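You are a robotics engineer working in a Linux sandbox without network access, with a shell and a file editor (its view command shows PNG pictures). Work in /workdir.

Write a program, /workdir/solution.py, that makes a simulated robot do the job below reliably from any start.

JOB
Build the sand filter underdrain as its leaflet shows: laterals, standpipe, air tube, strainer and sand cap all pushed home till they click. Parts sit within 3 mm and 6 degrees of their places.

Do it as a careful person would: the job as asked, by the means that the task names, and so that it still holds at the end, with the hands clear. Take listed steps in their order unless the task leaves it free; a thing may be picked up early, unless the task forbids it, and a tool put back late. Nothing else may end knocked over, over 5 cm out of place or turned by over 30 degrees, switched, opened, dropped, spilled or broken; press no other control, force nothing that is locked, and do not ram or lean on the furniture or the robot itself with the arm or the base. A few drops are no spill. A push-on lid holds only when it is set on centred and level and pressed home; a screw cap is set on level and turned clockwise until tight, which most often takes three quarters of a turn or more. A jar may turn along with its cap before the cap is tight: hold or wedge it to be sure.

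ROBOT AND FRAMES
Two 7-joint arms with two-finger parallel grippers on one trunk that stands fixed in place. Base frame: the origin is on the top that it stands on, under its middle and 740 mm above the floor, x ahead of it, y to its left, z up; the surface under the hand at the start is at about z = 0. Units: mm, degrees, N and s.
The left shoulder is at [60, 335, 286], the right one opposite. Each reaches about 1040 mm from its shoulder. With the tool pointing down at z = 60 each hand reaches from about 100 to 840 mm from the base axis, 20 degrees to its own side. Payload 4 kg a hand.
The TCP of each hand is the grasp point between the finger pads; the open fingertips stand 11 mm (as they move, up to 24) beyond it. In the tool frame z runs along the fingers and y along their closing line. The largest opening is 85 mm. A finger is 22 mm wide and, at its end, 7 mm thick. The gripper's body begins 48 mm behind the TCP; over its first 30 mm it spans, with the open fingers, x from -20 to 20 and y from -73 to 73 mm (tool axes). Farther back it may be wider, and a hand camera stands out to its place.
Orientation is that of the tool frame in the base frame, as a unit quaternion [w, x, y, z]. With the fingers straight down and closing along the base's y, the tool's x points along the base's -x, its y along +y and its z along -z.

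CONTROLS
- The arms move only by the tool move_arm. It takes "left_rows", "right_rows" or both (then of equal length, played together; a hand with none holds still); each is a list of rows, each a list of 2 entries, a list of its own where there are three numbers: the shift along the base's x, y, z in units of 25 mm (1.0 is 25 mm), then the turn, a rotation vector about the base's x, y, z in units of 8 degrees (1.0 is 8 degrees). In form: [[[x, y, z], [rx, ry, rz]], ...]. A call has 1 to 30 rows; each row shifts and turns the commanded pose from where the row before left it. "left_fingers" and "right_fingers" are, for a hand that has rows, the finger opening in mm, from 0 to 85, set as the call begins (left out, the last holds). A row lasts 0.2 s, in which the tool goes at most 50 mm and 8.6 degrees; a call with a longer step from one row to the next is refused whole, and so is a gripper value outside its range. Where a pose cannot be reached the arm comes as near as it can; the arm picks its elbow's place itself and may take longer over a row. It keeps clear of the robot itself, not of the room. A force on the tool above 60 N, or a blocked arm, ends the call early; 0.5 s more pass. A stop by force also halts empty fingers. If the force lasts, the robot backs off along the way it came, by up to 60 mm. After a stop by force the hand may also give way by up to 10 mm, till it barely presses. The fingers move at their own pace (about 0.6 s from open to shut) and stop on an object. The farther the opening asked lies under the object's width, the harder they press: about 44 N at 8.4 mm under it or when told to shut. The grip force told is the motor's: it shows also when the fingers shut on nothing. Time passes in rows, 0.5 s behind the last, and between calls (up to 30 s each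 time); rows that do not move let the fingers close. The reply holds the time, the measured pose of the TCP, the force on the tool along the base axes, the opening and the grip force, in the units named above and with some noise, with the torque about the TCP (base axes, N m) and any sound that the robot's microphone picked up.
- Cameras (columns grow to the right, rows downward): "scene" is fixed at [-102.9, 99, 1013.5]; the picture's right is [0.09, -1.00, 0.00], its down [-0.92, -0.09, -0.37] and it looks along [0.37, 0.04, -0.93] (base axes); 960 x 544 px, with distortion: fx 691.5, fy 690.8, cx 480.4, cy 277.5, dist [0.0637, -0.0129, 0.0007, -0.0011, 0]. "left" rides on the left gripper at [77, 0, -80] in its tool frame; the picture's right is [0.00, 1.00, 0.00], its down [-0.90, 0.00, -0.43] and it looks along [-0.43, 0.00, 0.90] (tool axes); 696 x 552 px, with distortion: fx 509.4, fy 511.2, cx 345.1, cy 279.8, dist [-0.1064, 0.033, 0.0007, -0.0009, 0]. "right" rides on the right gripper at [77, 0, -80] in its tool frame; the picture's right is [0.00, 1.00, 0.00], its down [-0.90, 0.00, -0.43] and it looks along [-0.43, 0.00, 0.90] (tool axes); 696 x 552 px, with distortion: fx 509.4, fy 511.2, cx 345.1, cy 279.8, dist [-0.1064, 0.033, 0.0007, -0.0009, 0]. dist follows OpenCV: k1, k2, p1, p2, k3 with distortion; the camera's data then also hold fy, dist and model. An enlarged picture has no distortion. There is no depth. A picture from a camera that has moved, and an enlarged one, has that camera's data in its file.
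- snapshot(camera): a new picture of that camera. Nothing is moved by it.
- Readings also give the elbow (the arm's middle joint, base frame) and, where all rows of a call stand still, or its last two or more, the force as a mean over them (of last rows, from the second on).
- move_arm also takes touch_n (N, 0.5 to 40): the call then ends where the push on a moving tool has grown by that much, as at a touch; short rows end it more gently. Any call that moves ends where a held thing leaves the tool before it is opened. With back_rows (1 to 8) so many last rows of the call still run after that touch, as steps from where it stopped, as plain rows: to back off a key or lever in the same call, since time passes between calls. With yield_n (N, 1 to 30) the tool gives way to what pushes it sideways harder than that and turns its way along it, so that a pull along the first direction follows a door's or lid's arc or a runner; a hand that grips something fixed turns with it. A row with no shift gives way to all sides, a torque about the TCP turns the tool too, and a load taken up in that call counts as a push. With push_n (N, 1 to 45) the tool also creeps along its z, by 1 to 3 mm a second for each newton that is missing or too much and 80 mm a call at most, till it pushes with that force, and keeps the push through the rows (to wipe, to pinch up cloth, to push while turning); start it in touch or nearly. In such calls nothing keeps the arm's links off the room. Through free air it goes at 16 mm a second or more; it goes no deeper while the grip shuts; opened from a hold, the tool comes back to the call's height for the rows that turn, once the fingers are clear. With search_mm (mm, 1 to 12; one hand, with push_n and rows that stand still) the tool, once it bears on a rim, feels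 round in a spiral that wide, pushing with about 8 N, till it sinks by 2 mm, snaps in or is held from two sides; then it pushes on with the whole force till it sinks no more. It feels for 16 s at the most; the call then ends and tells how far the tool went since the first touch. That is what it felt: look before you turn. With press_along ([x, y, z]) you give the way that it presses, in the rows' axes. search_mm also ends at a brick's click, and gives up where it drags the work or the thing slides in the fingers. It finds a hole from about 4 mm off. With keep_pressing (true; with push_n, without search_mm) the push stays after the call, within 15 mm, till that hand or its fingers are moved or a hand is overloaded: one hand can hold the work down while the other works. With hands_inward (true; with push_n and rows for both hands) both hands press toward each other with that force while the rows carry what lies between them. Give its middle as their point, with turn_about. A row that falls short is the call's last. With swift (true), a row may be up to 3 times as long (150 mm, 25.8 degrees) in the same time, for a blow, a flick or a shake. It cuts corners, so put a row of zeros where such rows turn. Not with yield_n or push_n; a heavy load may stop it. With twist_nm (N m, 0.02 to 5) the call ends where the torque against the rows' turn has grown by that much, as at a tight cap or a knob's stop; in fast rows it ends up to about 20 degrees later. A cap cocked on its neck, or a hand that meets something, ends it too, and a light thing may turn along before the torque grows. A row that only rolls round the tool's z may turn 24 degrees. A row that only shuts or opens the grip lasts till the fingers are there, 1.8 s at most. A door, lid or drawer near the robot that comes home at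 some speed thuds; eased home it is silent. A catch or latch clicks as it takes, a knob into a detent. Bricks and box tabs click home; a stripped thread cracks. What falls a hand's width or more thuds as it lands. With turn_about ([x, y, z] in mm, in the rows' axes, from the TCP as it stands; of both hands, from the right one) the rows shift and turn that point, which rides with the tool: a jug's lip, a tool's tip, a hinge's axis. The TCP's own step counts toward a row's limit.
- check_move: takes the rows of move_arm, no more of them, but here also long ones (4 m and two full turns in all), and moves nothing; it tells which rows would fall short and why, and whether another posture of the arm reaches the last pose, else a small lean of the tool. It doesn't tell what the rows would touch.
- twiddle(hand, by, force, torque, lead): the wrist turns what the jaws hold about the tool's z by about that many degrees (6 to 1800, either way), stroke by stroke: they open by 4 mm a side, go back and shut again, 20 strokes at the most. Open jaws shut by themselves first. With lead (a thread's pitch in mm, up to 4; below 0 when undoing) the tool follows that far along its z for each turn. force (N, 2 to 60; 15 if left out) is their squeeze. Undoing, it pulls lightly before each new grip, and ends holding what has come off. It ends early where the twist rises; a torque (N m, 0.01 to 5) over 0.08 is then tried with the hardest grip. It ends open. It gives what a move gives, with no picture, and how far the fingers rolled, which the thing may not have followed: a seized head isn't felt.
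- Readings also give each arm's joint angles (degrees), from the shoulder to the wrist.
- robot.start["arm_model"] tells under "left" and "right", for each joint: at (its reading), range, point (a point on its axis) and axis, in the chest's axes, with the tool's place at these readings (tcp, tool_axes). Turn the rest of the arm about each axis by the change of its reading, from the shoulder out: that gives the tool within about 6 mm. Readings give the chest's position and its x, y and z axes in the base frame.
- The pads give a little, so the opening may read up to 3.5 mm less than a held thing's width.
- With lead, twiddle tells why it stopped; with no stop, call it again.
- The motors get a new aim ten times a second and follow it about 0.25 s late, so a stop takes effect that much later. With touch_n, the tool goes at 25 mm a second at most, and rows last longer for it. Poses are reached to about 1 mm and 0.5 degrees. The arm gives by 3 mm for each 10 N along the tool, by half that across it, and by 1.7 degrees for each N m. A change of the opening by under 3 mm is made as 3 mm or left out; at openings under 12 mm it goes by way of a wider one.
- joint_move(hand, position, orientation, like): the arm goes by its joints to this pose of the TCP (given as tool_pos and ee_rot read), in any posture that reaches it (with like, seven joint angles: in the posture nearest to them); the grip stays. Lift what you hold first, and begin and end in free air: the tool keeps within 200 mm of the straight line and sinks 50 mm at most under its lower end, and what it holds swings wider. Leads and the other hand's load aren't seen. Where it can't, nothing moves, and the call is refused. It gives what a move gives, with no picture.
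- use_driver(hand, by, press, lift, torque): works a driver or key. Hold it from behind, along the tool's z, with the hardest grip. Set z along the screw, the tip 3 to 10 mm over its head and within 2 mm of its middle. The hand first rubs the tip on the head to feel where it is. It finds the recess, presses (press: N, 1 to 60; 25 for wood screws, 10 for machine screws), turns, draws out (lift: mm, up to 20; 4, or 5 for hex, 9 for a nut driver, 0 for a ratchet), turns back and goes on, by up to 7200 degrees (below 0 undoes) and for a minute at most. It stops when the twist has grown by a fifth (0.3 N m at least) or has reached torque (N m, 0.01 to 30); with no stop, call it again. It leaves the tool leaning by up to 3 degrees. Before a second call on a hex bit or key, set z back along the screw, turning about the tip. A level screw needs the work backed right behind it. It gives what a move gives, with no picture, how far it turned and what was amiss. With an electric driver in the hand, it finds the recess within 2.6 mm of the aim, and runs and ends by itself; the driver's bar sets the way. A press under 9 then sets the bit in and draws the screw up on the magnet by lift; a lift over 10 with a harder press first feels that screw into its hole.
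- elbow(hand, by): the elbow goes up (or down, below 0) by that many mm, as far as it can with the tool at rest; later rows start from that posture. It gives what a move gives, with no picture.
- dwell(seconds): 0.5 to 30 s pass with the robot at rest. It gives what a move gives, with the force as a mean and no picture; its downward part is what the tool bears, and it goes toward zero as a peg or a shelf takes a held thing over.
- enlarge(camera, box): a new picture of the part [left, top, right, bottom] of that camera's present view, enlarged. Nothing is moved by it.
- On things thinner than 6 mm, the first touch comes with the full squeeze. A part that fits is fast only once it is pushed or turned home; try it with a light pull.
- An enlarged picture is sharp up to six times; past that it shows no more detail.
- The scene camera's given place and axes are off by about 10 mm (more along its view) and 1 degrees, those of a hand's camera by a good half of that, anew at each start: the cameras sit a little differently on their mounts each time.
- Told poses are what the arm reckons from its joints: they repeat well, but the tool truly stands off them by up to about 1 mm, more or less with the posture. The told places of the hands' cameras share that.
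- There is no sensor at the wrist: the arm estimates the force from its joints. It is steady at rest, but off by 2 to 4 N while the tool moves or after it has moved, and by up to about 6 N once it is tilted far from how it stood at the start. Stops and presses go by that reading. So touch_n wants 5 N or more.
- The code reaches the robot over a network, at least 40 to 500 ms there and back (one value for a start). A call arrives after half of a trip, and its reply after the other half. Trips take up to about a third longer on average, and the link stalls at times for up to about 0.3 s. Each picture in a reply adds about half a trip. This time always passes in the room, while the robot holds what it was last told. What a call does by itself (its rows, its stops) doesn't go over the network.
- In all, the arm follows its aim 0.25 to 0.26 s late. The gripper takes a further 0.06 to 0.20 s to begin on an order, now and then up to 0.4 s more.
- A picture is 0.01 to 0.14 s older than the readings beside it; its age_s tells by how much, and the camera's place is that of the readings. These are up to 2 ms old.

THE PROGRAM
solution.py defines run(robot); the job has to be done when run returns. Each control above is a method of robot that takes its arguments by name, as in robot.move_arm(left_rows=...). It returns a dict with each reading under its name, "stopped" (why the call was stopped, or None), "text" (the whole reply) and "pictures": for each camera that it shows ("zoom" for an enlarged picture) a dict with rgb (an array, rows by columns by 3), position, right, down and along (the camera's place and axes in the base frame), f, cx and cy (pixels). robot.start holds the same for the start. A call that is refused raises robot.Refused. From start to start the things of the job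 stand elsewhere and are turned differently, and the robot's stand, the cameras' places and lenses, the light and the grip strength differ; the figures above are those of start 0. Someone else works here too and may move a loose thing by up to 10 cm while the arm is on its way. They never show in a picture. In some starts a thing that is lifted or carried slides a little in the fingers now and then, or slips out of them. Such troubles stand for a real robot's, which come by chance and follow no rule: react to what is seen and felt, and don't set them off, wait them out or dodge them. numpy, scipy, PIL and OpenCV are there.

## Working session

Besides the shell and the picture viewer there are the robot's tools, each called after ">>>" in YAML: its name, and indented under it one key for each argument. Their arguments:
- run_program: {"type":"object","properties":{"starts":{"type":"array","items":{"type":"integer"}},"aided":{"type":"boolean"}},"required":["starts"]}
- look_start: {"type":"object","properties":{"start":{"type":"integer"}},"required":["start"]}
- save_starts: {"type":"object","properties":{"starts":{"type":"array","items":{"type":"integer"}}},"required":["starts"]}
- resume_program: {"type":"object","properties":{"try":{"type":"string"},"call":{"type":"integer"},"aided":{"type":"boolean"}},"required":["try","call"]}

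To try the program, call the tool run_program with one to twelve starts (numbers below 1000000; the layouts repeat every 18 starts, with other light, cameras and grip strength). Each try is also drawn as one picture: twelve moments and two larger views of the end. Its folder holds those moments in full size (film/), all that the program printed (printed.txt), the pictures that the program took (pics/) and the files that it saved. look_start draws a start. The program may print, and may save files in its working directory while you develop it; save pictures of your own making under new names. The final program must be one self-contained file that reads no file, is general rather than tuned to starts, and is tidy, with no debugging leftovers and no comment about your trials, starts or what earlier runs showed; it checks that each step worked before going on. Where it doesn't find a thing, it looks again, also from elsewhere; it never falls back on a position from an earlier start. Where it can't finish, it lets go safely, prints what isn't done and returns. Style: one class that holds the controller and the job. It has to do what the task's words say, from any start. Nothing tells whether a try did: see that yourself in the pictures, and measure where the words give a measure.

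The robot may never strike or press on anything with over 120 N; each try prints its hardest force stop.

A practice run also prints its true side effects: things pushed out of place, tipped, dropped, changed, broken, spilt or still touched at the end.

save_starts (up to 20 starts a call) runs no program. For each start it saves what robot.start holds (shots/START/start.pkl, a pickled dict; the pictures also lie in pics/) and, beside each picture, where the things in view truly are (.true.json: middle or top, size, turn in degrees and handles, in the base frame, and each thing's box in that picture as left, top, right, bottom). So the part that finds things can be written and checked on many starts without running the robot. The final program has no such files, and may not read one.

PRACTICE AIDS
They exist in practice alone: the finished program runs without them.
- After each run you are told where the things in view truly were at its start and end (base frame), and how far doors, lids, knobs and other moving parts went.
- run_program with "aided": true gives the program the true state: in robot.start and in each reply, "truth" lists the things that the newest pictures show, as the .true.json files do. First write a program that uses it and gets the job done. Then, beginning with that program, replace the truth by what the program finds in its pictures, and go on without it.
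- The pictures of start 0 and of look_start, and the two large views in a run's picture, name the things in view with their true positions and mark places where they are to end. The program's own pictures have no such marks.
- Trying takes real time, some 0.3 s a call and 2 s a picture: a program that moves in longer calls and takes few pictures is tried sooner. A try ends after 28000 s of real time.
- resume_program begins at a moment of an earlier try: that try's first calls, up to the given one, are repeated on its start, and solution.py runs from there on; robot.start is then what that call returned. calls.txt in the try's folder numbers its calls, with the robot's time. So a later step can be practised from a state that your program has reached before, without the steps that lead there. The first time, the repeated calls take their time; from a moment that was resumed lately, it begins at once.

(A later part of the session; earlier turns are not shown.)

>>> run_program:
  starts: [615,616,619,624,625,626,628,629,630,631,632,635]

```text
start 615: the program ran to its end; ended at 1448 s after 959 calls; force stops 0; side effects: none; picture: runs/038_start615/film.png
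truly, at the start (base frame, mm): tube brace middle [414.0, -52.0, 15.0], turned -17.0 degrees; diffuser basket middle [257.0, -147.0, 34.0], turned 69.0 degrees; slotted lateral middle [264.0, 302.0, 27.0], turned 0.0 degrees; slotted lateral middle [316.0, 302.0, 27.0], turned 0.0 degrees; slotted lateral middle [368.0, 302.0, 27.0], turned 0.0 degrees; slotted lateral middle [420.0, 302.0, 27.0], turned 0.0 degrees; slotted lateral middle [472.0, 302.0, 27.0], turned 0.0 degrees; grey standpipe middle [320.0, -222.0, 31.0], turned -90.0 degrees; air tube middle [489.0, -116.0, 27.0], turned 180.0 degrees; air strainer middle [184.0, 95.0, 17.0], turned -140.0 degrees; sand cap middle [232.0, -64.0, 18.0], turned 40.0 degrees; vacuum head leaflet middle [619.0, 390.0, 133.0], turned -90.0 degrees; underdrain hub middle [320.0, 60.0, 44.0], turned -90.0 degrees; underdrain board middle [340.0, 60.0, 14.0], turned -90.0 degrees; underdrain leaflet middle [619.0, -40.0, 133.0], turned -90.0 degrees; orange swim shorts middle [360.0, 573.0, 9.0], its own corners (two of the hem, then the upper outer ends) [[422.0, 391.0, 4.0], [436.0, 411.0, 13.0], [514.0, 525.0, 2.0], [514.0, 514.0, 14.0]], the middle of its top edge [518.0, 704.0, 17.0], 33% lying open
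truly, at the end (base frame, mm): tube brace middle [310.0, 60.0, 215.0], turned -90.0 degrees; diffuser basket middle [322.0, 60.0, 246.0], turned 19.0 degrees; slotted lateral middle [241.0, 14.0, 39.0], turned -61.0 degrees; slotted lateral middle [402.0, 105.0, 39.0], turned 119.0 degrees; slotted lateral middle [322.0, 152.0, 39.0], turned 0.0 degrees; slotted lateral middle [321.0, -33.0, 39.0], turned 180.0 degrees; slotted lateral middle [401.0, 13.0, 39.0], turned -120.0 degrees; slotted lateral middle [242.0, 107.0, 39.0], turned 60.0 degrees; grey standpipe middle [322.0, 60.0, 175.0], turned 33.0 degrees; air tube middle [286.0, 60.0, 171.0], turned -45.0 degrees; air strainer middle [286.0, 60.0, 290.0], turned 161.0 degrees; sand cap middle [322.0, 60.0, 289.0], turned 92.0 degrees; kit box leaflet middle [504.0, -460.0, 121.0], turned -90.0 degrees; orange swim shorts middle [360.0, 573.0, 9.0], its own corners (two of the hem, then the upper outer ends) [[422.0, 391.0, 4.0], [436.0, 411.0, 13.0], [514.0, 525.0, 2.0], [514.0, 514.0, 14.0]], the middle of its top edge [518.0, 704.0, 17.0], 33% lying open; teal swim shirt middle [304.0, -419.0, 11.0], its own corners (two of the hem, then the upper outer ends) [[280.0, -299.0, 13.0], [346.0, -301.0, 9.0], [374.0, -388.0, 9.0], [232.0, -386.0, 11.0]], the middle of its top edge [302.0, -294.0, 8.0], 27% lying open; silver electrode plate middle [165.0, -585.0, 71.0], turned -90.0 degrees
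The underdrain is built.

start 616: the program ran to its end; ended at 1432 s after 1029 calls; force stops 0; side effects: none; picture: runs/038_start616/film.png
truly, at the start (base frame, mm): tube brace middle [153.0, 127.0, 15.0], turned -12.0 degrees; diffuser basket middle [372.0, 127.0, 34.0], turned -105.0 degrees; slotted lateral middle [162.0, 352.0, 27.0], turned 0.0 degrees; slotted lateral middle [214.0, 352.0, 27.0], turned 0.0 degrees; slotted lateral middle [266.0, 352.0, 27.0], turned 0.0 degrees; slotted lateral middle [318.0, 352.0, 27.0], turned 0.0 degrees; slotted lateral middle [370.0, 352.0, 27.0], turned 0.0 degrees; slotted lateral middle [422.0, 352.0, 27.0], turned 0.0 degrees; grey standpipe middle [270.0, -172.0, 31.0], turned -90.0 degrees; air tube middle [439.0, -66.0, 27.0], turned 180.0 degrees; air strainer middle [317.0, 33.0, 17.0], turned 19.0 degrees; sand cap middle [118.0, 19.0, 16.0], turned 71.0 degrees; underdrain leaflet middle [569.0, 10.0, 133.0], turned -90.0 degrees; underdrain hub middle [270.0, 110.0, 44.0], turned -90.0 degrees; underdrain board middle [290.0, 110.0, 14.0], turned -90.0 degrees; vacuum head leaflet middle [569.0, 440.0, 133.0], turned -90.0 degrees
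truly, at the end (base frame, mm): tube brace middle [260.0, 110.0, 215.0], turned -89.0 degrees; diffuser basket middle [273.0, 110.0, 246.0], turned -174.0 degrees; slotted lateral middle [272.0, 203.0, 39.0], turned 0.0 degrees; slotted lateral middle [272.0, 18.0, 39.0], turned -180.0 degrees; slotted lateral middle [352.0, 157.0, 39.0], turned 120.0 degrees; slotted lateral middle [352.0, 64.0, 39.0], turned -120.0 degrees; slotted lateral middle [192.0, 64.0, 39.0], turned -60.0 degrees; slotted lateral middle [192.0, 156.0, 39.0], turned 60.0 degrees; grey standpipe middle [272.0, 110.0, 175.0], turned 34.0 degrees; air tube middle [236.0, 110.0, 171.0], turned -30.0 degrees; air strainer middle [236.0, 110.0, 290.0], turned 138.0 degrees; sand cap middle [272.0, 110.0, 289.0], turned 18.0 degrees; kit box leaflet middle [454.0, -410.0, 121.0], turned -90.0 degrees; orange swim shorts middle [310.0, 623.0, 9.0], its own corners (two of the hem, then the upper outer ends) [[372.0, 441.0, 4.0], [386.0, 461.0, 13.0], [464.0, 575.0, 2.0], [464.0, 564.0, 14.0]], the middle of its top edge [468.0, 754.0, 17.0], 33% lying open; vacuum head leaflet middle [569.0, 440.0, 133.0], turned -90.0 degrees; teal swim shirt middle [254.0, -369.0, 11.0], its own corners (two of the hem, then the upper outer ends) [[230.0, -249.0, 13.0], [296.0, -251.0, 9.0], [324.0, -338.0, 9.0], [182.0, -336.0, 11.0]], the middle of its top edge [252.0, -244.0, 8.0], 27% lying open
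The underdrain is built.

start 619: the program ran to its end; ended at 1814 s after 1054 calls; force stops 0; side effects: none; picture: runs/038_start619/film.png
truly, at the start (base frame, mm): tube brace middle [207.0, -7.0, 15.0], turned -159.0 degrees; diffuser basket middle [156.0, 115.0, 34.0], turned -153.0 degrees; slotted lateral middle [162.0, 352.0, 27.0], turned 0.0 degrees; slotted lateral middle [214.0, 352.0, 27.0], turned 0.0 degrees; slotted lateral middle [266.0, 352.0, 27.0], turned 0.0 degrees; slotted lateral middle [318.0, 352.0, 27.0], turned 0.0 degrees; slotted lateral middle [370.0, 352.0, 27.0], turned 0.0 degrees; slotted lateral middle [422.0, 352.0, 27.0], turned 0.0 degrees; grey standpipe middle [270.0, -172.0, 31.0], turned -90.0 degrees; air tube middle [439.0, -66.0, 27.0], turned 180.0 degrees; air strainer middle [356.0, 108.0, 17.0], turned -152.0 degrees; sand cap middle [368.0, 24.0, 18.0], turned -35.0 degrees; vacuum head leaflet middle [569.0, 440.0, 133.0], turned -90.0 degrees; underdrain leaflet middle [569.0, 10.0, 133.0], turned -90.0 degrees; underdrain hub middle [270.0, 110.0, 44.0], turned -90.0 degrees; underdrain board middle [290.0, 110.0, 14.0], turned -90.0 degrees
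truly, at the end (base frame, mm): tube brace middle [258.0, 110.0, 215.0], turned -90.0 degrees; diffuser basket middle [270.0, 110.0, 246.0], turned 106.0 degrees; slotted lateral middle [272.0, 202.0, 39.0], turned -1.0 degrees; slotted lateral middle [269.0, 17.0, 39.0], turned 179.0 degrees; slotted lateral middle [351.0, 154.0, 39.0], turned 119.0 degrees; slotted lateral middle [350.0, 62.0, 39.0], turned -121.0 degrees; slotted lateral middle [190.0, 64.0, 39.0], turned -61.0 degrees; slotted lateral middle [191.0, 157.0, 39.0], turned 59.0 degrees; grey standpipe middle [270.0, 109.0, 175.0], turned 33.0 degrees; air tube middle [234.0, 110.0, 171.0], turned -31.0 degrees; air strainer middle [234.0, 110.0, 290.0], turned 162.0 degrees; sand cap middle [270.0, 109.0, 289.0], turned -88.0 degrees; kit box leaflet middle [454.0, -410.0, 121.0], turned -90.0 degrees; orange swim shorts middle [310.0, 623.0, 9.0], its own corners (two of the hem, then the upper outer ends) [[372.0, 441.0, 4.0], [386.0, 461.0, 13.0], [464.0, 575.0, 2.0], [464.0, 564.0, 14.0]], the middle of its top edge [468.0, 754.0, 17.0], 33% lying open; vacuum head leaflet middle [569.0, 440.0, 133.0], turned -90.0 degrees; teal swim shirt middle [254.0, -369.0, 11.0], its own corners (two of the hem, then the upper outer ends) [[230.0, -249.0, 13.0], [296.0, -251.0, 9.0], [324.0, -338.0, 9.0], [182.0, -336.0, 11.0]], the middle of its top edge [252.0, -244.0, 8.0], 27% lying open
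The underdrain is built.

start 624: the program ran to its end; ended at 1609 s after 1111 calls; force stops 0; side effects: none; picture: runs/038_start624/film.png
truly, at the start (base frame, mm): tube brace middle [405.0, 184.0, 15.0], turned -29.0 degrees; diffuser basket middle [222.0, 4.0, 34.0], turned 171.0 degrees; slotted lateral middle [162.0, 352.0, 27.0], turned 0.0 degrees; slotted lateral middle [214.0, 352.0, 27.0], turned 0.0 degrees; slotted lateral middle [266.0, 352.0, 27.0], turned 0.0 degrees; slotted lateral middle [318.0, 352.0, 27.0], turned 0.0 degrees; slotted lateral middle [370.0, 352.0, 27.0], turned 0.0 degrees; slotted lateral middle [422.0, 352.0, 27.0], turned 0.0 degrees; grey standpipe middle [270.0, -172.0, 31.0], turned -90.0 degrees; air tube middle [439.0, -66.0, 27.0], turned 180.0 degrees; air strainer middle [245.0, -69.0, 17.0], turned 51.0 degrees; sand cap middle [137.0, -33.0, 18.0], turned -9.0 degrees; underdrain leaflet middle [569.0, 10.0, 133.0], turned -90.0 degrees; underdrain hub middle [270.0, 110.0, 44.0], turned -90.0 degrees; underdrain board middle [290.0, 110.0, 14.0], turned -90.0 degrees; vacuum head leaflet middle [569.0, 440.0, 133.0], turned -90.0 degrees
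truly, at the end (base frame, mm): tube brace middle [260.0, 110.0, 215.0], turned -91.0 degrees; diffuser basket middle [271.0, 110.0, 246.0], turned 128.0 degrees; slotted lateral middle [270.0, 17.0, 39.0], turned 179.0 degrees; slotted lateral middle [351.0, 62.0, 39.0], turned 59.0 degrees; slotted lateral middle [352.0, 154.0, 39.0], turned 119.0 degrees; slotted lateral middle [273.0, 202.0, 39.0], turned 179.0 degrees; slotted lateral middle [190.0, 65.0, 39.0], turned -61.0 degrees; slotted lateral middle [192.0, 157.0, 39.0], turned 59.0 degrees; grey standpipe middle [271.0, 110.0, 175.0], turned 34.0 degrees; air tube middle [235.0, 110.0, 171.0], turned -31.0 degrees; air strainer middle [235.0, 110.0, 290.0], turned 50.0 degrees; sand cap middle [271.0, 110.0, 289.0], turned 11.0 degrees; kit box leaflet middle [454.0, -410.0, 121.0], turned -90.0 degrees; orange swim shorts middle [310.0, 623.0, 9.0], its own corners (two of the hem, then the upper outer ends) [[372.0, 441.0, 4.0], [386.0, 461.0, 13.0], [464.0, 575.0, 2.0], [464.0, 564.0, 14.0]], the middle of its top edge [468.0, 754.0, 17.0], 33% lying open; vacuum head leaflet middle [569.0, 440.0, 133.0], turned -90.0 degrees; teal swim shirt middle [254.0, -369.0, 11.0], its own corners (two of the hem, then the upper outer ends) [[230.0, -249.0, 13.0], [296.0, -251.0, 9.0], [324.0, -338.0, 9.0], [182.0, -336.0, 11.0]], the middle of its top edge [252.0, -244.0, 8.0], 27% lying open
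truly, parts that move: kitchen scale tare button slides from 0 (shut) to 2 (open) mm: -0 at the start, -0 to -0 on the way, -0 at the end
Setback: the strainer is not in the fingers
Setback: the left arm was stopped on its way: stopped (left hand): the held thing left the tool; the commanded pose is now the measured one
The underdrain is built.

start 625: the program ran to its end; ended at 1569 s after 989 calls; force stops 0; side effects: none; picture: runs/038_start625/film.png
truly, at the start (base frame, mm): tube brace middle [198.0, -24.0, 15.0], turned -115.0 degrees; diffuser basket middle [381.0, 38.0, 34.0], turned 117.0 degrees; slotted lateral middle [162.0, 352.0, 27.0], turned 0.0 degrees; slotted lateral middle [214.0, 352.0, 27.0], turned 0.0 degrees; slotted lateral middle [266.0, 352.0, 27.0], turned 0.0 degrees; slotted lateral middle [318.0, 352.0, 27.0], turned 0.0 degrees; slotted lateral middle [370.0, 352.0, 27.0], turned 0.0 degrees; slotted lateral middle [422.0, 352.0, 27.0], turned 0.0 degrees; grey standpipe middle [270.0, -172.0, 31.0], turned -90.0 degrees; air tube middle [439.0, -66.0, 27.0], turned 180.0 degrees; air strainer middle [140.0, 155.0, 17.0], turned 150.0 degrees; sand cap middle [210.0, -111.0, 18.0], turned 85.0 degrees; underdrain leaflet middle [569.0, 10.0, 133.0], turned -90.0 degrees; underdrain hub middle [270.0, 110.0, 44.0], turned -90.0 degrees; vacuum head leaflet middle [569.0, 440.0, 133.0], turned -90.0 degrees; underdrain board middle [290.0, 110.0, 14.0], turned -90.0 degrees
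truly, at the end (base frame, mm): tube brace middle [258.0, 111.0, 215.0], turned -90.0 degrees; diffuser basket middle [271.0, 111.0, 246.0], turned 4.0 degrees; slotted lateral middle [270.0, 203.0, 39.0], turned 0.0 degrees; slotted lateral middle [270.0, 19.0, 39.0], turned -180.0 degrees; slotted lateral middle [350.0, 157.0, 39.0], turned 120.0 degrees; slotted lateral middle [350.0, 65.0, 39.0], turned -120.0 degrees; slotted lateral middle [190.0, 65.0, 39.0], turned -60.0 degrees; slotted lateral middle [190.0, 157.0, 39.0], turned 60.0 degrees; grey standpipe middle [270.0, 111.0, 175.0], turned 33.0 degrees; air tube middle [234.0, 111.0, 171.0], turned -30.0 degrees; air strainer middle [234.0, 111.0, 290.0], turned 140.0 degrees; sand cap middle [270.0, 111.0, 289.0], turned -173.0 degrees; kit box leaflet middle [454.0, -410.0, 121.0], turned -90.0 degrees; orange swim shorts middle [310.0, 623.0, 9.0], its own corners (two of the hem, then the upper outer ends) [[372.0, 441.0, 4.0], [386.0, 461.0, 13.0], [464.0, 575.0, 2.0], [464.0, 564.0, 14.0]], the middle of its top edge [468.0, 754.0, 17.0], 33% lying open; vacuum head leaflet middle [569.0, 440.0, 133.0], turned -90.0 degrees; teal swim shirt middle [254.0, -369.0, 11.0], its own corners (two of the hem, then the upper outer ends) [[230.0, -249.0, 13.0], [296.0, -251.0, 9.0], [324.0, -338.0, 9.0], [182.0, -336.0, 11.0]], the middle of its top edge [252.0, -244.0, 8.0], 27% lying open
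truly, parts that move: kitchen scale tare button slides from 0 (shut) to 2 (open) mm: -0 at the start, -0 to -0 on the way, -0 at the end
The underdrain is built.

start 626: the program ran to its end; ended at 1647 s after 1105 calls; force stops 0; side effects: none; picture: runs/038_start626/film.png
truly, at the start (base frame, mm): tube brace middle [399.0, 2.0, 15.0], turned 179.0 degrees; diffuser basket middle [67.0, 101.0, 25.0], turned -81.0 degrees; slotted lateral middle [162.0, 352.0, 27.0], turned 0.0 degrees; slotted lateral middle [214.0, 352.0, 27.0], turned 0.0 degrees; slotted lateral middle [266.0, 352.0, 27.0], turned 0.0 degrees; slotted lateral middle [318.0, 352.0, 27.0], turned 0.0 degrees; slotted lateral middle [370.0, 352.0, 27.0], turned 0.0 degrees; slotted lateral middle [422.0, 352.0, 27.0], turned 0.0 degrees; grey standpipe middle [270.0, -172.0, 31.0], turned -90.0 degrees; air tube middle [439.0, -66.0, 27.0], turned 180.0 degrees; air strainer middle [162.0, 183.0, 17.0], turned 106.0 degrees; sand cap middle [286.0, 14.0, 18.0], turned 8.0 degrees; vacuum head leaflet middle [569.0, 440.0, 133.0], turned -90.0 degrees; orange swim shorts middle [310.0, 623.0, 9.0], its own corners (two of the hem, then the upper outer ends) [[372.0, 441.0, 4.0], [386.0, 461.0, 13.0], [464.0, 575.0, 2.0], [464.0, 564.0, 14.0]], the middle of its top edge [468.0, 754.0, 17.0], 33% lying open; underdrain leaflet middle [569.0, 10.0, 133.0], turned -90.0 degrees; underdrain hub middle [270.0, 110.0, 44.0], turned -90.0 degrees
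truly, at the end (base frame, mm): tube brace middle [259.0, 110.0, 215.0], turned -90.0 degrees; diffuser basket middle [271.0, 110.0, 246.0], turned -63.0 degrees; slotted lateral middle [272.0, 203.0, 39.0], turned 0.0 degrees; slotted lateral middle [191.0, 157.0, 39.0], turned 60.0 degrees; slotted lateral middle [351.0, 156.0, 39.0], turned 119.0 degrees; slotted lateral middle [271.0, 18.0, 39.0], turned 180.0 degrees; slotted lateral middle [351.0, 64.0, 39.0], turned -120.0 degrees; slotted lateral middle [191.0, 65.0, 39.0], turned -61.0 degrees; grey standpipe middle [271.0, 110.0, 175.0], turned 34.0 degrees; air tube middle [235.0, 110.0, 171.0], turned -31.0 degrees; air strainer middle [235.0, 110.0, 290.0], turned -134.0 degrees; sand cap middle [271.0, 110.0, 289.0], turned -1.0 degrees; kit box leaflet middle [454.0, -410.0, 121.0], turned -90.0 degrees; orange swim shorts middle [310.0, 623.0, 9.0], its own corners (two of the hem, then the upper outer ends) [[372.0, 441.0, 4.0], [386.0, 461.0, 13.0], [464.0, 575.0, 2.0], [464.0, 564.0, 14.0]], the middle of its top edge [468.0, 754.0, 17.0], 33% lying open; vacuum head leaflet middle [569.0, 440.0, 133.0], turned -90.0 degrees; teal swim shirt middle [254.0, -369.0, 11.0], its own corners (two of the hem, then the upper outer ends) [[230.0, -249.0, 13.0], [296.0, -251.0, 9.0], [324.0, -338.0, 9.0], [182.0, -336.0, 11.0]], the middle of its top edge [252.0, -244.0, 8.0], 27% lying open
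truly, parts that move: kitchen scale tare button slides from 0 (shut) to 2 (open) mm: -0 at the start, -0 to -0 on the way, -0 at the end
Setback: the lateral is not where it was
The underdrain is built.

start 628: the program ran to its end; ended at 1521 s after 1091 calls; force stops 0; side effects: none; picture: runs/038_start628/film.png
truly, at the start (base frame, mm): tube brace middle [133.0, 86.0, 15.0], turned 106.0 degrees; diffuser basket middle [404.0, 219.0, 34.0], turned 24.0 degrees; slotted lateral middle [162.0, 352.0, 27.0], turned 0.0 degrees; slotted lateral middle [214.0, 352.0, 27.0], turned 0.0 degrees; slotted lateral middle [266.0, 352.0, 27.0], turned 0.0 degrees; slotted lateral middle [318.0, 352.0, 27.0], turned 0.0 degrees; slotted lateral middle [370.0, 352.0, 27.0], turned 0.0 degrees; slotted lateral middle [422.0, 352.0, 27.0], turned 0.0 degrees; grey standpipe middle [270.0, -172.0, 31.0], turned -90.0 degrees; air tube middle [439.0, -66.0, 27.0], turned 180.0 degrees; air strainer middle [221.0, -46.0, 17.0], turned 164.0 degrees; sand cap middle [320.0, 20.0, 18.0], turned 55.0 degrees; underdrain hub middle [270.0, 110.0, 44.0], turned -90.0 degrees; underdrain leaflet middle [569.0, 10.0, 133.0], turned -90.0 degrees; underdrain board middle [290.0, 110.0, 14.0], turned -90.0 degrees; orange swim shorts middle [310.0, 623.0, 9.0], its own corners (two of the hem, then the upper outer ends) [[372.0, 441.0, 4.0], [386.0, 461.0, 13.0], [464.0, 575.0, 2.0], [464.0, 564.0, 14.0]], the middle of its top edge [468.0, 754.0, 17.0], 33% lying open
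truly, at the end (base frame, mm): tube brace middle [260.0, 114.0, 215.0], turned -89.0 degrees; diffuser basket middle [273.0, 114.0, 246.0], turned -164.0 degrees; slotted lateral middle [273.0, 206.0, 39.0], turned 0.0 degrees; slotted lateral middle [272.0, 21.0, 39.0], turned 180.0 degrees; slotted lateral middle [353.0, 159.0, 39.0], turned 120.0 degrees; slotted lateral middle [352.0, 67.0, 39.0], turned -120.0 degrees; slotted lateral middle [192.0, 68.0, 39.0], turned -61.0 degrees; slotted lateral middle [193.0, 160.0, 39.0], turned 60.0 degrees; grey standpipe middle [273.0, 113.0, 175.0], turned 34.0 degrees; air tube middle [237.0, 114.0, 171.0], turned -30.0 degrees; air strainer middle [237.0, 114.0, 290.0], turned 170.0 degrees; sand cap middle [273.0, 113.0, 289.0], turned -12.0 degrees; kit box leaflet middle [454.0, -410.0, 121.0], turned -90.0 degrees; orange swim shorts middle [310.0, 623.0, 9.0], its own corners (two of the hem, then the upper outer ends) [[372.0, 441.0, 4.0], [386.0, 461.0, 13.0], [464.0, 575.0, 2.0], [464.0, 564.0, 14.0]], the middle of its top edge [468.0, 754.0, 17.0], 33% lying open; vacuum head leaflet middle [569.0, 440.0, 133.0], turned -90.0 degrees; teal swim shirt middle [254.0, -369.0, 11.0], its own corners (two of the hem, then the upper outer ends) [[230.0, -249.0, 13.0], [296.0, -251.0, 9.0], [324.0, -338.0, 9.0], [182.0, -336.0, 11.0]], the middle of its top edge [252.0, -244.0, 8.0], 27% lying open
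The underdrain is built.

start 629: the program ran to its end; ended at 1647 s after 913 calls; force stops 0; side effects: none; picture: runs/038_start629/film.png
truly, at the start (base frame, mm): tube brace middle [187.0, -3.0, 15.0], turned 109.0 degrees; diffuser basket middle [410.0, -121.0, 34.0], turned -94.0 degrees; slotted lateral middle [212.0, 302.0, 27.0], turned 0.0 degrees; slotted lateral middle [264.0, 302.0, 27.0], turned 0.0 degrees; slotted lateral middle [316.0, 302.0, 27.0], turned 0.0 degrees; slotted lateral middle [368.0, 302.0, 27.0], turned 0.0 degrees; slotted lateral middle [420.0, 302.0, 27.0], turned 0.0 degrees; slotted lateral middle [472.0, 302.0, 27.0], turned 0.0 degrees; grey standpipe middle [320.0, -222.0, 31.0], turned -90.0 degrees; air tube middle [489.0, -116.0, 27.0], turned 180.0 degrees; air strainer middle [255.0, -103.0, 17.0], turned -11.0 degrees; sand cap middle [167.0, -88.0, 16.0], turned -137.0 degrees; vacuum head leaflet middle [619.0, 390.0, 133.0], turned -90.0 degrees; underdrain hub middle [320.0, 60.0, 44.0], turned -90.0 degrees; underdrain board middle [340.0, 60.0, 14.0], turned -90.0 degrees; underdrain leaflet middle [619.0, -40.0, 133.0], turned -90.0 degrees
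truly, at the end (base frame, mm): tube brace middle [311.0, 60.0, 215.0], turned -91.0 degrees; diffuser basket middle [323.0, 59.0, 246.0], turned -49.0 degrees; slotted lateral middle [242.0, 14.0, 39.0], turned -61.0 degrees; slotted lateral middle [404.0, 105.0, 39.0], turned 119.0 degrees; slotted lateral middle [324.0, 152.0, 39.0], turned -1.0 degrees; slotted lateral middle [322.0, -33.0, 39.0], turned 179.0 degrees; slotted lateral middle [403.0, 13.0, 39.0], turned -121.0 degrees; slotted lateral middle [243.0, 107.0, 39.0], turned 59.0 degrees; grey standpipe middle [323.0, 60.0, 175.0], turned 33.0 degrees; air tube middle [287.0, 60.0, 171.0], turned -46.0 degrees; air strainer middle [287.0, 60.0, 290.0], turned -146.0 degrees; sand cap middle [323.0, 60.0, 289.0], turned -80.0 degrees; kit box leaflet middle [504.0, -460.0, 121.0], turned -90.0 degrees; orange swim shorts middle [360.0, 573.0, 9.0], its own corners (two of the hem, then the upper outer ends) [[422.0, 391.0, 4.0], [436.0, 411.0, 13.0], [514.0, 525.0, 2.0], [514.0, 514.0, 14.0]], the middle of its top edge [518.0, 704.0, 17.0], 33% lying open; teal swim shirt middle [304.0, -419.0, 11.0], its own corners (two of the hem, then the upper outer ends) [[280.0, -299.0, 13.0], [346.0, -301.0, 9.0], [374.0, -388.0, 9.0], [232.0, -386.0, 11.0]], the middle of its top edge [302.0, -294.0, 8.0], 27% lying open; silver electrode plate middle [165.0, -585.0, 71.0], turned -90.0 degrees
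The underdrain is built.

start 630: the program ran to its end; ended at 1720 s after 1034 calls; force stops 0; side effects: none; picture: runs/038_start630/film.png
truly, at the start (base frame, mm): tube brace middle [208.0, 89.0, 15.0], turned -62.0 degrees; diffuser basket middle [434.0, -24.0, 34.0], turned 149.0 degrees; slotted lateral middle [212.0, 352.0, 27.0], turned 0.0 degrees; slotted lateral middle [264.0, 352.0, 27.0], turned 0.0 degrees; slotted lateral middle [316.0, 352.0, 27.0], turned 0.0 degrees; slotted lateral middle [368.0, 352.0, 27.0], turned 0.0 degrees; slotted lateral middle [420.0, 352.0, 27.0], turned 0.0 degrees; slotted lateral middle [472.0, 352.0, 27.0], turned 0.0 degrees; grey standpipe middle [320.0, -172.0, 31.0], turned -90.0 degrees; air tube middle [489.0, -66.0, 27.0], turned 180.0 degrees; air strainer middle [484.0, 167.0, 17.0], turned -103.0 degrees; sand cap middle [213.0, 190.0, 18.0], turned -81.0 degrees; underdrain hub middle [320.0, 110.0, 44.0], turned -90.0 degrees; underdrain board middle [340.0, 110.0, 14.0], turned -90.0 degrees; underdrain leaflet middle [619.0, 10.0, 133.0], turned -90.0 degrees; orange swim shorts middle [360.0, 623.0, 9.0], its own corners (two of the hem, then the upper outer ends) [[422.0, 441.0, 4.0], [436.0, 461.0, 13.0], [514.0, 575.0, 2.0], [514.0, 564.0, 14.0]], the middle of its top edge [518.0, 754.0, 17.0], 33% lying open
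truly, at the end (base frame, mm): tube brace middle [308.0, 112.0, 215.0], turned -90.0 degrees; diffuser basket middle [320.0, 112.0, 246.0], turned -178.0 degrees; slotted lateral middle [401.0, 157.0, 39.0], turned 119.0 degrees; slotted lateral middle [320.0, 19.0, 39.0], turned 180.0 degrees; slotted lateral middle [321.0, 204.0, 39.0], turned 0.0 degrees; slotted lateral middle [240.0, 66.0, 39.0], turned -61.0 degrees; slotted lateral middle [400.0, 65.0, 39.0], turned -120.0 degrees; slotted lateral middle [241.0, 158.0, 39.0], turned -120.0 degrees; grey standpipe middle [321.0, 111.0, 175.0], turned 34.0 degrees; air tube middle [285.0, 112.0, 171.0], turned -30.0 degrees; air strainer middle [285.0, 112.0, 290.0], turned -57.0 degrees; sand cap middle [321.0, 111.0, 289.0], turned -125.0 degrees; kit box leaflet middle [504.0, -410.0, 121.0], turned -90.0 degrees; orange swim shorts middle [360.0, 623.0, 9.0], its own corners (two of the hem, then the upper outer ends) [[422.0, 441.0, 4.0], [436.0, 461.0, 13.0], [514.0, 575.0, 2.0], [514.0, 564.0, 14.0]], the middle of its top edge [518.0, 754.0, 17.0], 33% lying open; teal swim shirt middle [304.0, -369.0, 11.0], its own corners (two of the hem, then the upper outer ends) [[280.0, -249.0, 13.0], [346.0, -251.0, 9.0], [374.0, -338.0, 9.0], [232.0, -336.0, 11.0]], the middle of its top edge [302.0, -244.0, 8.0], 27% lying open; silver electrode plate middle [165.0, -535.0, 71.0], turned -90.0 degrees
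The underdrain is built.

start 631: the program ran to its end; ended at 1419 s after 1028 calls; force stops 0; side effects: none; picture: runs/038_start631/film.png
truly, at the start (base frame, mm): tube brace middle [452.0, -2.0, 15.0], turned 3.0 degrees; diffuser basket middle [197.0, -20.0, 34.0], turned -77.0 degrees; slotted lateral middle [212.0, 302.0, 27.0], turned 0.0 degrees; slotted lateral middle [264.0, 302.0, 27.0], turned 0.0 degrees; slotted lateral middle [316.0, 302.0, 27.0], turned 0.0 degrees; slotted lateral middle [368.0, 302.0, 27.0], turned 0.0 degrees; slotted lateral middle [420.0, 302.0, 27.0], turned 0.0 degrees; slotted lateral middle [472.0, 302.0, 27.0], turned 0.0 degrees; grey standpipe middle [320.0, -222.0, 31.0], turned -90.0 degrees; air tube middle [489.0, -116.0, 27.0], turned 180.0 degrees; air strainer middle [318.0, -154.0, 17.0], turned -168.0 degrees; sand cap middle [205.0, 158.0, 18.0], turned 143.0 degrees; vacuum head leaflet middle [619.0, 390.0, 133.0], turned -90.0 degrees; underdrain leaflet middle [619.0, -40.0, 133.0], turned -90.0 degrees; underdrain hub middle [320.0, 60.0, 44.0], turned -90.0 degrees; underdrain board middle [340.0, 60.0, 14.0], turned -90.0 degrees
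truly, at the end (base frame, mm): tube brace middle [309.0, 60.0, 215.0], turned -90.0 degrees; diffuser basket middle [320.0, 59.0, 246.0], turned -64.0 degrees; slotted lateral middle [240.0, 13.0, 39.0], turned -60.0 degrees; slotted lateral middle [400.0, 106.0, 39.0], turned 120.0 degrees; slotted lateral middle [320.0, 152.0, 39.0], turned 0.0 degrees; slotted lateral middle [321.0, -33.0, 39.0], turned -180.0 degrees; slotted lateral middle [401.0, 14.0, 39.0], turned -120.0 degrees; slotted lateral middle [240.0, 106.0, 39.0], turned 60.0 degrees; grey standpipe middle [320.0, 60.0, 175.0], turned 34.0 degrees; air tube middle [284.0, 60.0, 171.0], turned -46.0 degrees; air strainer middle [284.0, 60.0, 290.0], turned -139.0 degrees; sand cap middle [320.0, 60.0, 289.0], turned 118.0 degrees; kit box leaflet middle [504.0, -460.0, 121.0], turned -90.0 degrees; orange swim shorts middle [360.0, 573.0, 9.0], its own corners (two of the hem, then the upper outer ends) [[422.0, 391.0, 4.0], [436.0, 411.0, 13.0], [514.0, 525.0, 2.0], [514.0, 514.0, 14.0]], the middle of its top edge [518.0, 704.0, 17.0], 33% lying open; teal swim shirt middle [304.0, -419.0, 11.0], its own corners (two of the hem, then the upper outer ends) [[280.0, -299.0, 13.0], [346.0, -301.0, 9.0], [374.0, -388.0, 9.0], [232.0, -386.0, 11.0]], the middle of its top edge [302.0, -294.0, 8.0], 27% lying open; silver electrode plate middle [165.0, -585.0, 71.0], turned -90.0 degrees
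truly, parts that move: kitchen scale tare button slides from 0 (shut) to 2 (open) mm: -0 at the start, -0 to -0 on the way, -0 at the end
Setback: the brace is not in the fingers
The underdrain is built.

start 632: the program ran to its end; ended at 1963 s after 1364 calls; force stops 0; side effects: none; picture: runs/038_start632/film.png
truly, at the start (base frame, mm): tube brace middle [163.0, -125.0, 15.0], turned 69.0 degrees; diffuser basket middle [144.0, 11.0, 34.0], turned -167.0 degrees; slotted lateral middle [162.0, 302.0, 27.0], turned 0.0 degrees; slotted lateral middle [214.0, 302.0, 27.0], turned 0.0 degrees; slotted lateral middle [266.0, 302.0, 27.0], turned 0.0 degrees; slotted lateral middle [318.0, 302.0, 27.0], turned 0.0 degrees; slotted lateral middle [370.0, 302.0, 27.0], turned 0.0 degrees; slotted lateral middle [422.0, 302.0, 27.0], turned 0.0 degrees; grey standpipe middle [270.0, -222.0, 31.0], turned -90.0 degrees; air tube middle [439.0, -116.0, 27.0], turned 180.0 degrees; air strainer middle [98.0, 80.0, 8.0], turned 135.0 degrees; sand cap middle [391.0, -145.0, 18.0], turned 54.0 degrees; vacuum head leaflet middle [569.0, 390.0, 133.0], turned -90.0 degrees; underdrain leaflet middle [569.0, -40.0, 133.0], turned -90.0 degrees; underdrain hub middle [270.0, 60.0, 44.0], turned -90.0 degrees; orange swim shorts middle [310.0, 573.0, 9.0], its own corners (two of the hem, then the upper outer ends) [[372.0, 391.0, 4.0], [386.0, 411.0, 13.0], [464.0, 525.0, 2.0], [464.0, 514.0, 14.0]], the middle of its top edge [468.0, 704.0, 17.0], 33% lying open
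truly, at the end (base frame, mm): tube brace middle [262.0, 66.0, 215.0], turned -110.0 degrees; diffuser basket middle [273.0, 61.0, 246.0], turned 177.0 degrees; slotted lateral middle [193.0, 108.0, 39.0], turned -120.0 degrees; slotted lateral middle [273.0, 154.0, 39.0], turned 0.0 degrees; slotted lateral middle [353.0, 108.0, 39.0], turned 120.0 degrees; slotted lateral middle [273.0, -31.0, 39.0], turned -180.0 degrees; slotted lateral middle [193.0, 15.0, 39.0], turned -60.0 degrees; slotted lateral middle [353.0, 16.0, 39.0], turned -120.0 degrees; grey standpipe middle [273.0, 62.0, 175.0], turned 34.0 degrees; air tube middle [237.0, 62.0, 171.0], turned -46.0 degrees; air strainer middle [237.0, 62.0, 290.0], turned -92.0 degrees; sand cap middle [273.0, 62.0, 289.0], turned 136.0 degrees; kit box leaflet middle [454.0, -460.0, 121.0], turned -90.0 degrees; orange swim shorts middle [310.0, 573.0, 9.0], its own corners (two of the hem, then the upper outer ends) [[372.0, 391.0, 4.0], [386.0, 411.0, 13.0], [464.0, 525.0, 2.0], [464.0, 514.0, 14.0]], the middle of its top edge [468.0, 704.0, 17.0], 33% lying open; teal swim shirt middle [254.0, -419.0, 11.0], its own corners (two of the hem, then the upper outer ends) [[230.0, -299.0, 13.0], [296.0, -301.0, 9.0], [324.0, -388.0, 9.0], [182.0, -386.0, 11.0]], the middle of its top edge [252.0, -294.0, 8.0], 27% lying open; vacuum head leaflet middle [569.0, 390.0, 133.0], turned -90.0 degrees
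Setback: the air tube does not go in
Setback: the left hand was stopped in row 8 (left hand): the force on the tool changed by as much as was asked; the commanded pose now lies on the row's line, as far along as the tool got
The underdrain is built.

start 635: the program ran to its end; ended at 1546 s after 985 calls; force stops 0; side effects: none; picture: runs/038_start635/film.png
truly, at the start (base frame, mm): tube brace middle [136.0, 70.0, 15.0], turned 112.0 degrees; diffuser basket middle [136.0, -8.0, 34.0], turned 103.0 degrees; slotted lateral middle [162.0, 302.0, 27.0], turned 0.0 degrees; slotted lateral middle [214.0, 302.0, 27.0], turned 0.0 degrees; slotted lateral middle [266.0, 302.0, 27.0], turned 0.0 degrees; slotted lateral middle [318.0, 302.0, 27.0], turned 0.0 degrees; slotted lateral middle [370.0, 302.0, 27.0], turned 0.0 degrees; slotted lateral middle [422.0, 302.0, 27.0], turned 0.0 degrees; grey standpipe middle [270.0, -222.0, 31.0], turned -90.0 degrees; air tube middle [439.0, -116.0, 27.0], turned 180.0 degrees; air strainer middle [167.0, 138.0, 17.0], turned -153.0 degrees; sand cap middle [242.0, -129.0, 18.0], turned 66.0 degrees; underdrain leaflet middle [569.0, -40.0, 133.0], turned -90.0 degrees; underdrain hub middle [270.0, 60.0, 44.0], turned -90.0 degrees; vacuum head leaflet middle [569.0, 390.0, 133.0], turned -90.0 degrees; underdrain board middle [290.0, 60.0, 14.0], turned -90.0 degrees
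truly, at the end (base frame, mm): tube brace middle [259.0, 61.0, 215.0], turned -92.0 degrees; diffuser basket middle [271.0, 60.0, 246.0], turned 61.0 degrees; slotted lateral middle [192.0, 108.0, 39.0], turned -121.0 degrees; slotted lateral middle [273.0, 153.0, 39.0], turned -1.0 degrees; slotted lateral middle [352.0, 106.0, 39.0], turned 119.0 degrees; slotted lateral middle [270.0, -31.0, 39.0], turned 179.0 degrees; slotted lateral middle [350.0, 13.0, 39.0], turned -121.0 degrees; slotted lateral middle [190.0, 16.0, 39.0], turned -61.0 degrees; grey standpipe middle [271.0, 61.0, 175.0], turned 48.0 degrees; air tube middle [235.0, 61.0, 171.0], turned -46.0 degrees; air strainer middle [235.0, 61.0, 290.0], turned 137.0 degrees; sand cap middle [271.0, 61.0, 289.0], turned 13.0 degrees; kit box leaflet middle [454.0, -460.0, 121.0], turned -90.0 degrees; orange swim shorts middle [310.0, 573.0, 9.0], its own corners (two of the hem, then the upper outer ends) [[372.0, 391.0, 4.0], [386.0, 411.0, 13.0], [464.0, 525.0, 2.0], [464.0, 514.0, 14.0]], the middle of its top edge [468.0, 704.0, 17.0], 33% lying open; teal swim shirt middle [254.0, -419.0, 11.0], its own corners (two of the hem, then the upper outer ends) [[230.0, -299.0, 13.0], [296.0, -301.0, 9.0], [324.0, -388.0, 9.0], [182.0, -386.0, 11.0]], the middle of its top edge [252.0, -294.0, 8.0], 27% lying open; vacuum head leaflet middle [569.0, 390.0, 133.0], turned -90.0 degrees
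truly, parts that move: kitchen scale tare button slides from 0 (shut) to 2 (open) mm: -0 at the start, -0 to -0 on the way, -0 at the end
The underdrain is built.
```

View /workdir/runs/038_start632/film.png

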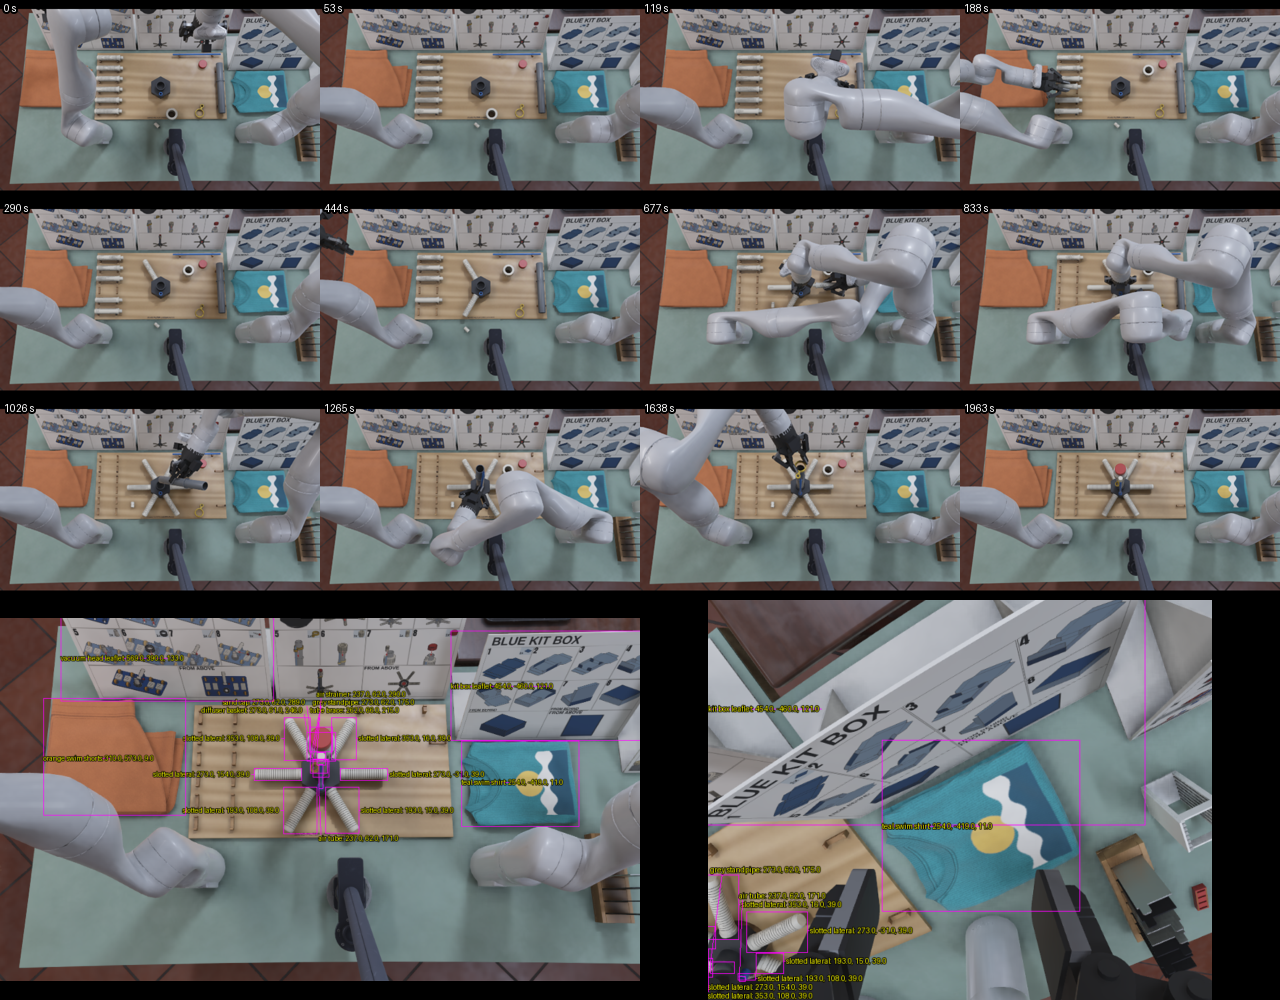

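```bash
cd /workdir; ls runs/038_start632/pics | grep png | tail -60 | tr '\n' ' '; echo; sed -n '1000,1364p' runs/038_start632/calls.txt | cut -c1-110 | grep -v -E "move_arm|dwell|joint_move" | head -60; sed -n '1190,1200p' runs/038_start632/calls.txt | cut -c1-300
```

```text
257_right.png 258_zoom.png 283_right.png 316_right.png 317_zoom.png 329_left.png 330_zoom.png 361_left.png 367_left.png 399_left.png 400_zoom.png 401_zoom.png 402_zoom.png 404_zoom.png 414_right.png 415_zoom.png 426_right.png 436_right.png 448_left.png 449_zoom.png 486_left.png 491_left.png 525_left.png 526_zoom.png 535_left.png 536_zoom.png 573_left.png 578_left.png 614_left.png 623_left.png 624_zoom.png 658_left.png 663_left.png 696_left.png 706_right.png 707_zoom.png 719_right.png 724_right.png 755_right.png 764_right.png 765_zoom.png 779_right.png 784_right.png 798_right.png 812_right.png 826_right.png 840_right.png 854_right.png 870_right.png 883_right.png 896_right.png 909_right.png 923_right.png 945_right.png 956_right.png 969_left.png 970_zoom.png 981_left.png 993_right.png 994_zoom.png 
1011 1530.2 s snapshot
1016 1536.3 s snapshot
1034 1555.8 s snapshot
1051 1574.2 s snapshot
1068 1592.7 s snapshot
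1083 1609.1 s snapshot
1099 1626.5 s snapshot
1111 1639.1 s snapshot
1124 1652.9 s snapshot
1141 1671.4 s snapshot
1158 1689.8 s snapshot
1175 1708.4 s snapshot
1211 1750.4 s snapshot
1217 1761.0 s snapshot
1218 1761.2 s enlarge
1229 1776.5 s snapshot
1234 1782.4 s snapshot
1268 1821.1 s snapshot
1279 1844.2 s snapshot
1280 1844.5 s enlarge
1292 1863.0 s snapshot
1297 1869.1 s snapshot
1317 1897.5 s snapshot
1323 1910.0 s snapshot
1324 1910.3 s enlarge
1335 1925.8 s snapshot
1339 1931.1 s snapshot
1190 1725.1 s move_arm
1191 1726.2 s move_arm
1192 1727.3 s move_arm
1193 1728.4 s move_arm
1194 1729.5 s move_arm
1195 1730.5 s move_arm
1196 1731.6 s move_arm
1197 1732.7 s move_arm
1198 1733.8 s move_arm
1199 1734.9 s move_arm
1200 1736.0 s move_arm
```

```bash
cd /workdir; cat > dev/sheet.py <<'E'
import sys,glob,cv2,numpy as np
run,out=sys.argv[1:3]; cols=int(sys.argv[3]); ims=[]
for n in sys.argv[4:]:
    f=glob.glob(f'/workdir/runs/{run}/pics/{int(n):03d}_*.png')[0]; im=cv2.imread(f); im=cv2.resize(im,(1560//cols,int(1560/cols*552/696)),interpolation=cv2.INTER_AREA)
    cv2.putText(im,f.split('/')[-1],(5,18),0,0.6,(0,255,255),2); ims.append(im)
while len(ims)%cols: ims.append(ims[0]*0)
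cv2.imwrite(out,np.vstack([np.hstack(ims[i:i+cols]) for i in range(0,len(ims),cols)]))
E
python3 dev/sheet.py 038_start632 /tmp/a.png 4 1011 1016 1034 1051 1068 1083 1099 1111 1124 1141 1158 1175; python3 dev/sheet.py 038_start632 /tmp/b.png 4 755 765 779 784 798 923 945 956 970 981 993 994; cat runs/038_start632/pics/1016_left.json | head -c 600
```

```text
Traceback (most recent call last):
  File "/workdir/dev/sheet.py", line 4, in <module>
    f=glob.glob(f'/workdir/runs/{run}/pics/{int(n):03d}_*.png')[0]; im=cv2.imread(f); im=cv2.resize(im,(1560//cols,int(1560/cols*552/696)),interpolation=cv2.INTER_AREA)
      ~~~~~~~~~~~~~~~~~~~~~~~~~~~~~~~~~~~~~~~~~~~~~~~~~~~~~~~~~^^^
IndexError: list index out of range
cat: runs/038_start632/pics/1016_left.json: No such file or directory
```

View /tmp/a.png

```text
The path /tmp/a.png does not exist. Please provide a valid path.
```

View /tmp/b.png

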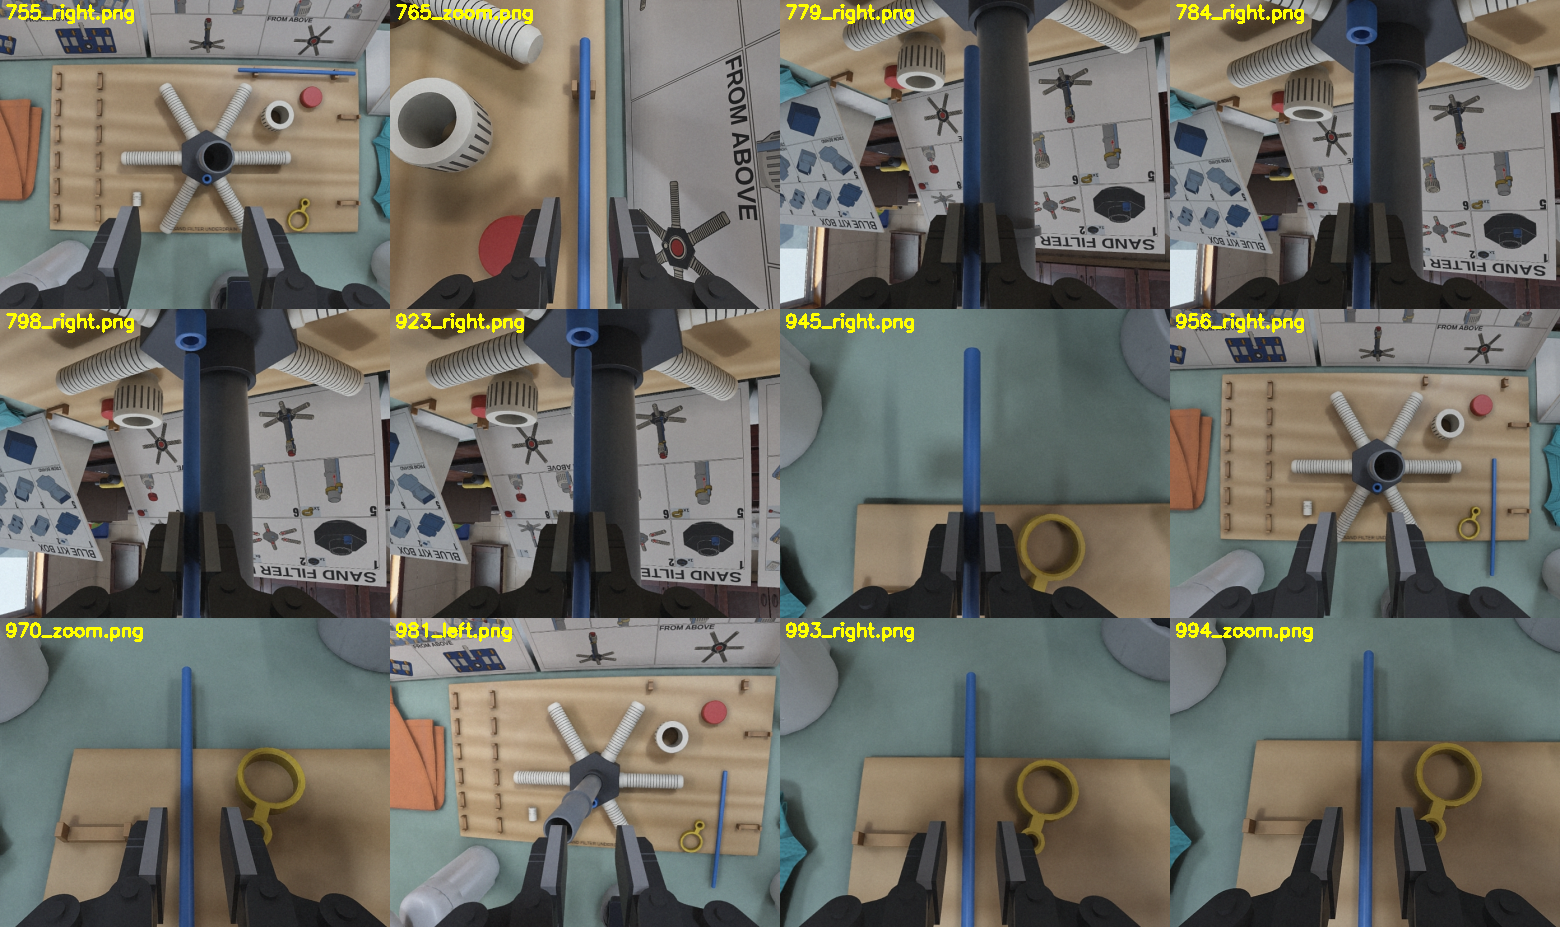

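```bash
cd /workdir; ls runs/038_start632/pics | grep png | sort -n | tail -32 | tr '\n' ' '; echo; sed -n '975,1016p' runs/038_start632/calls.txt | tr '\n' ';'; ls runs/038_start632/film
```

```text
1015_right.png 1020_right.png 1049_right.png 1063_left.png 1064_zoom.png 1077_left.png 1082_left.png 1101_left.png 1118_left.png 1135_left.png 1150_left.png 1166_left.png 1179_left.png 1192_left.png 1209_left.png 1226_left.png 1243_left.png 1280_left.png 1286_left.png 1287_zoom.png 1298_left.png 1303_left.png 1338_left.png 1349_right.png 1350_zoom.png 1362_right.png 1367_right.png 1387_right.png 1393_right.png 1394_zoom.png 1406_right.png 1410_right.png 
975 1468.3 s joint_move;976 1470.3 s joint_move;977 1472.6 s joint_move;978 1474.8 s joint_move;979 1477.0 s joint_move;980 1478.8 s joint_move;981 1480.6 s joint_move;982 1481.8 s dwell;983 1482.0 s snapshot;984 1485.4 s joint_move;985 1487.3 s joint_move;986 1489.1 s joint_move;987 1490.9 s joint_move;988 1492.9 s joint_move;989 1494.2 s move_arm;990 1497.3 s joint_move;991 1499.2 s joint_move;992 1501.3 s joint_move;993 1503.2 s joint_move;994 1505.3 s joint_move;995 1507.2 s joint_move;996 1508.4 s dwell;997 1508.6 s snapshot;998 1508.9 s enlarge;999 1510.1 s move_arm;1000 1512.2 s move_arm;1001 1513.4 s dwell;1002 1514.6 s move_arm;1003 1515.9 s move_arm;1004 1517.8 s move_arm;1005 1520.3 s joint_move;1006 1523.3 s joint_move;1007 1525.7 s joint_move;1008 1527.3 s joint_move;1009 1528.8 s joint_move;1010 1530.0 s dwell;1011 1530.2 s snapshot;1012 1532.9 s move_arm;1013 1534.0 s dwell;1014 1534.9 s move_arm;1015 1536.1 s dwell;1016 1536.3 s snapshot;00_0s.png
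01_53s.png
02_119s.png
03_188s.png
04_290s.png
05_444s.png
06_677s.png
07_833s.png
08_1026s.png
09_1265s.png
10_1638s.png
11_1963s.png
```

```bash
cd /workdir; python3 dev/sheet.py 038_start632 /tmp/a.png 4 1064 1077 1082 1101 1118 1135 1150 1166 1179 1192 1209 1226 1243 1298 1303 1367
```

```text
(no output)
```

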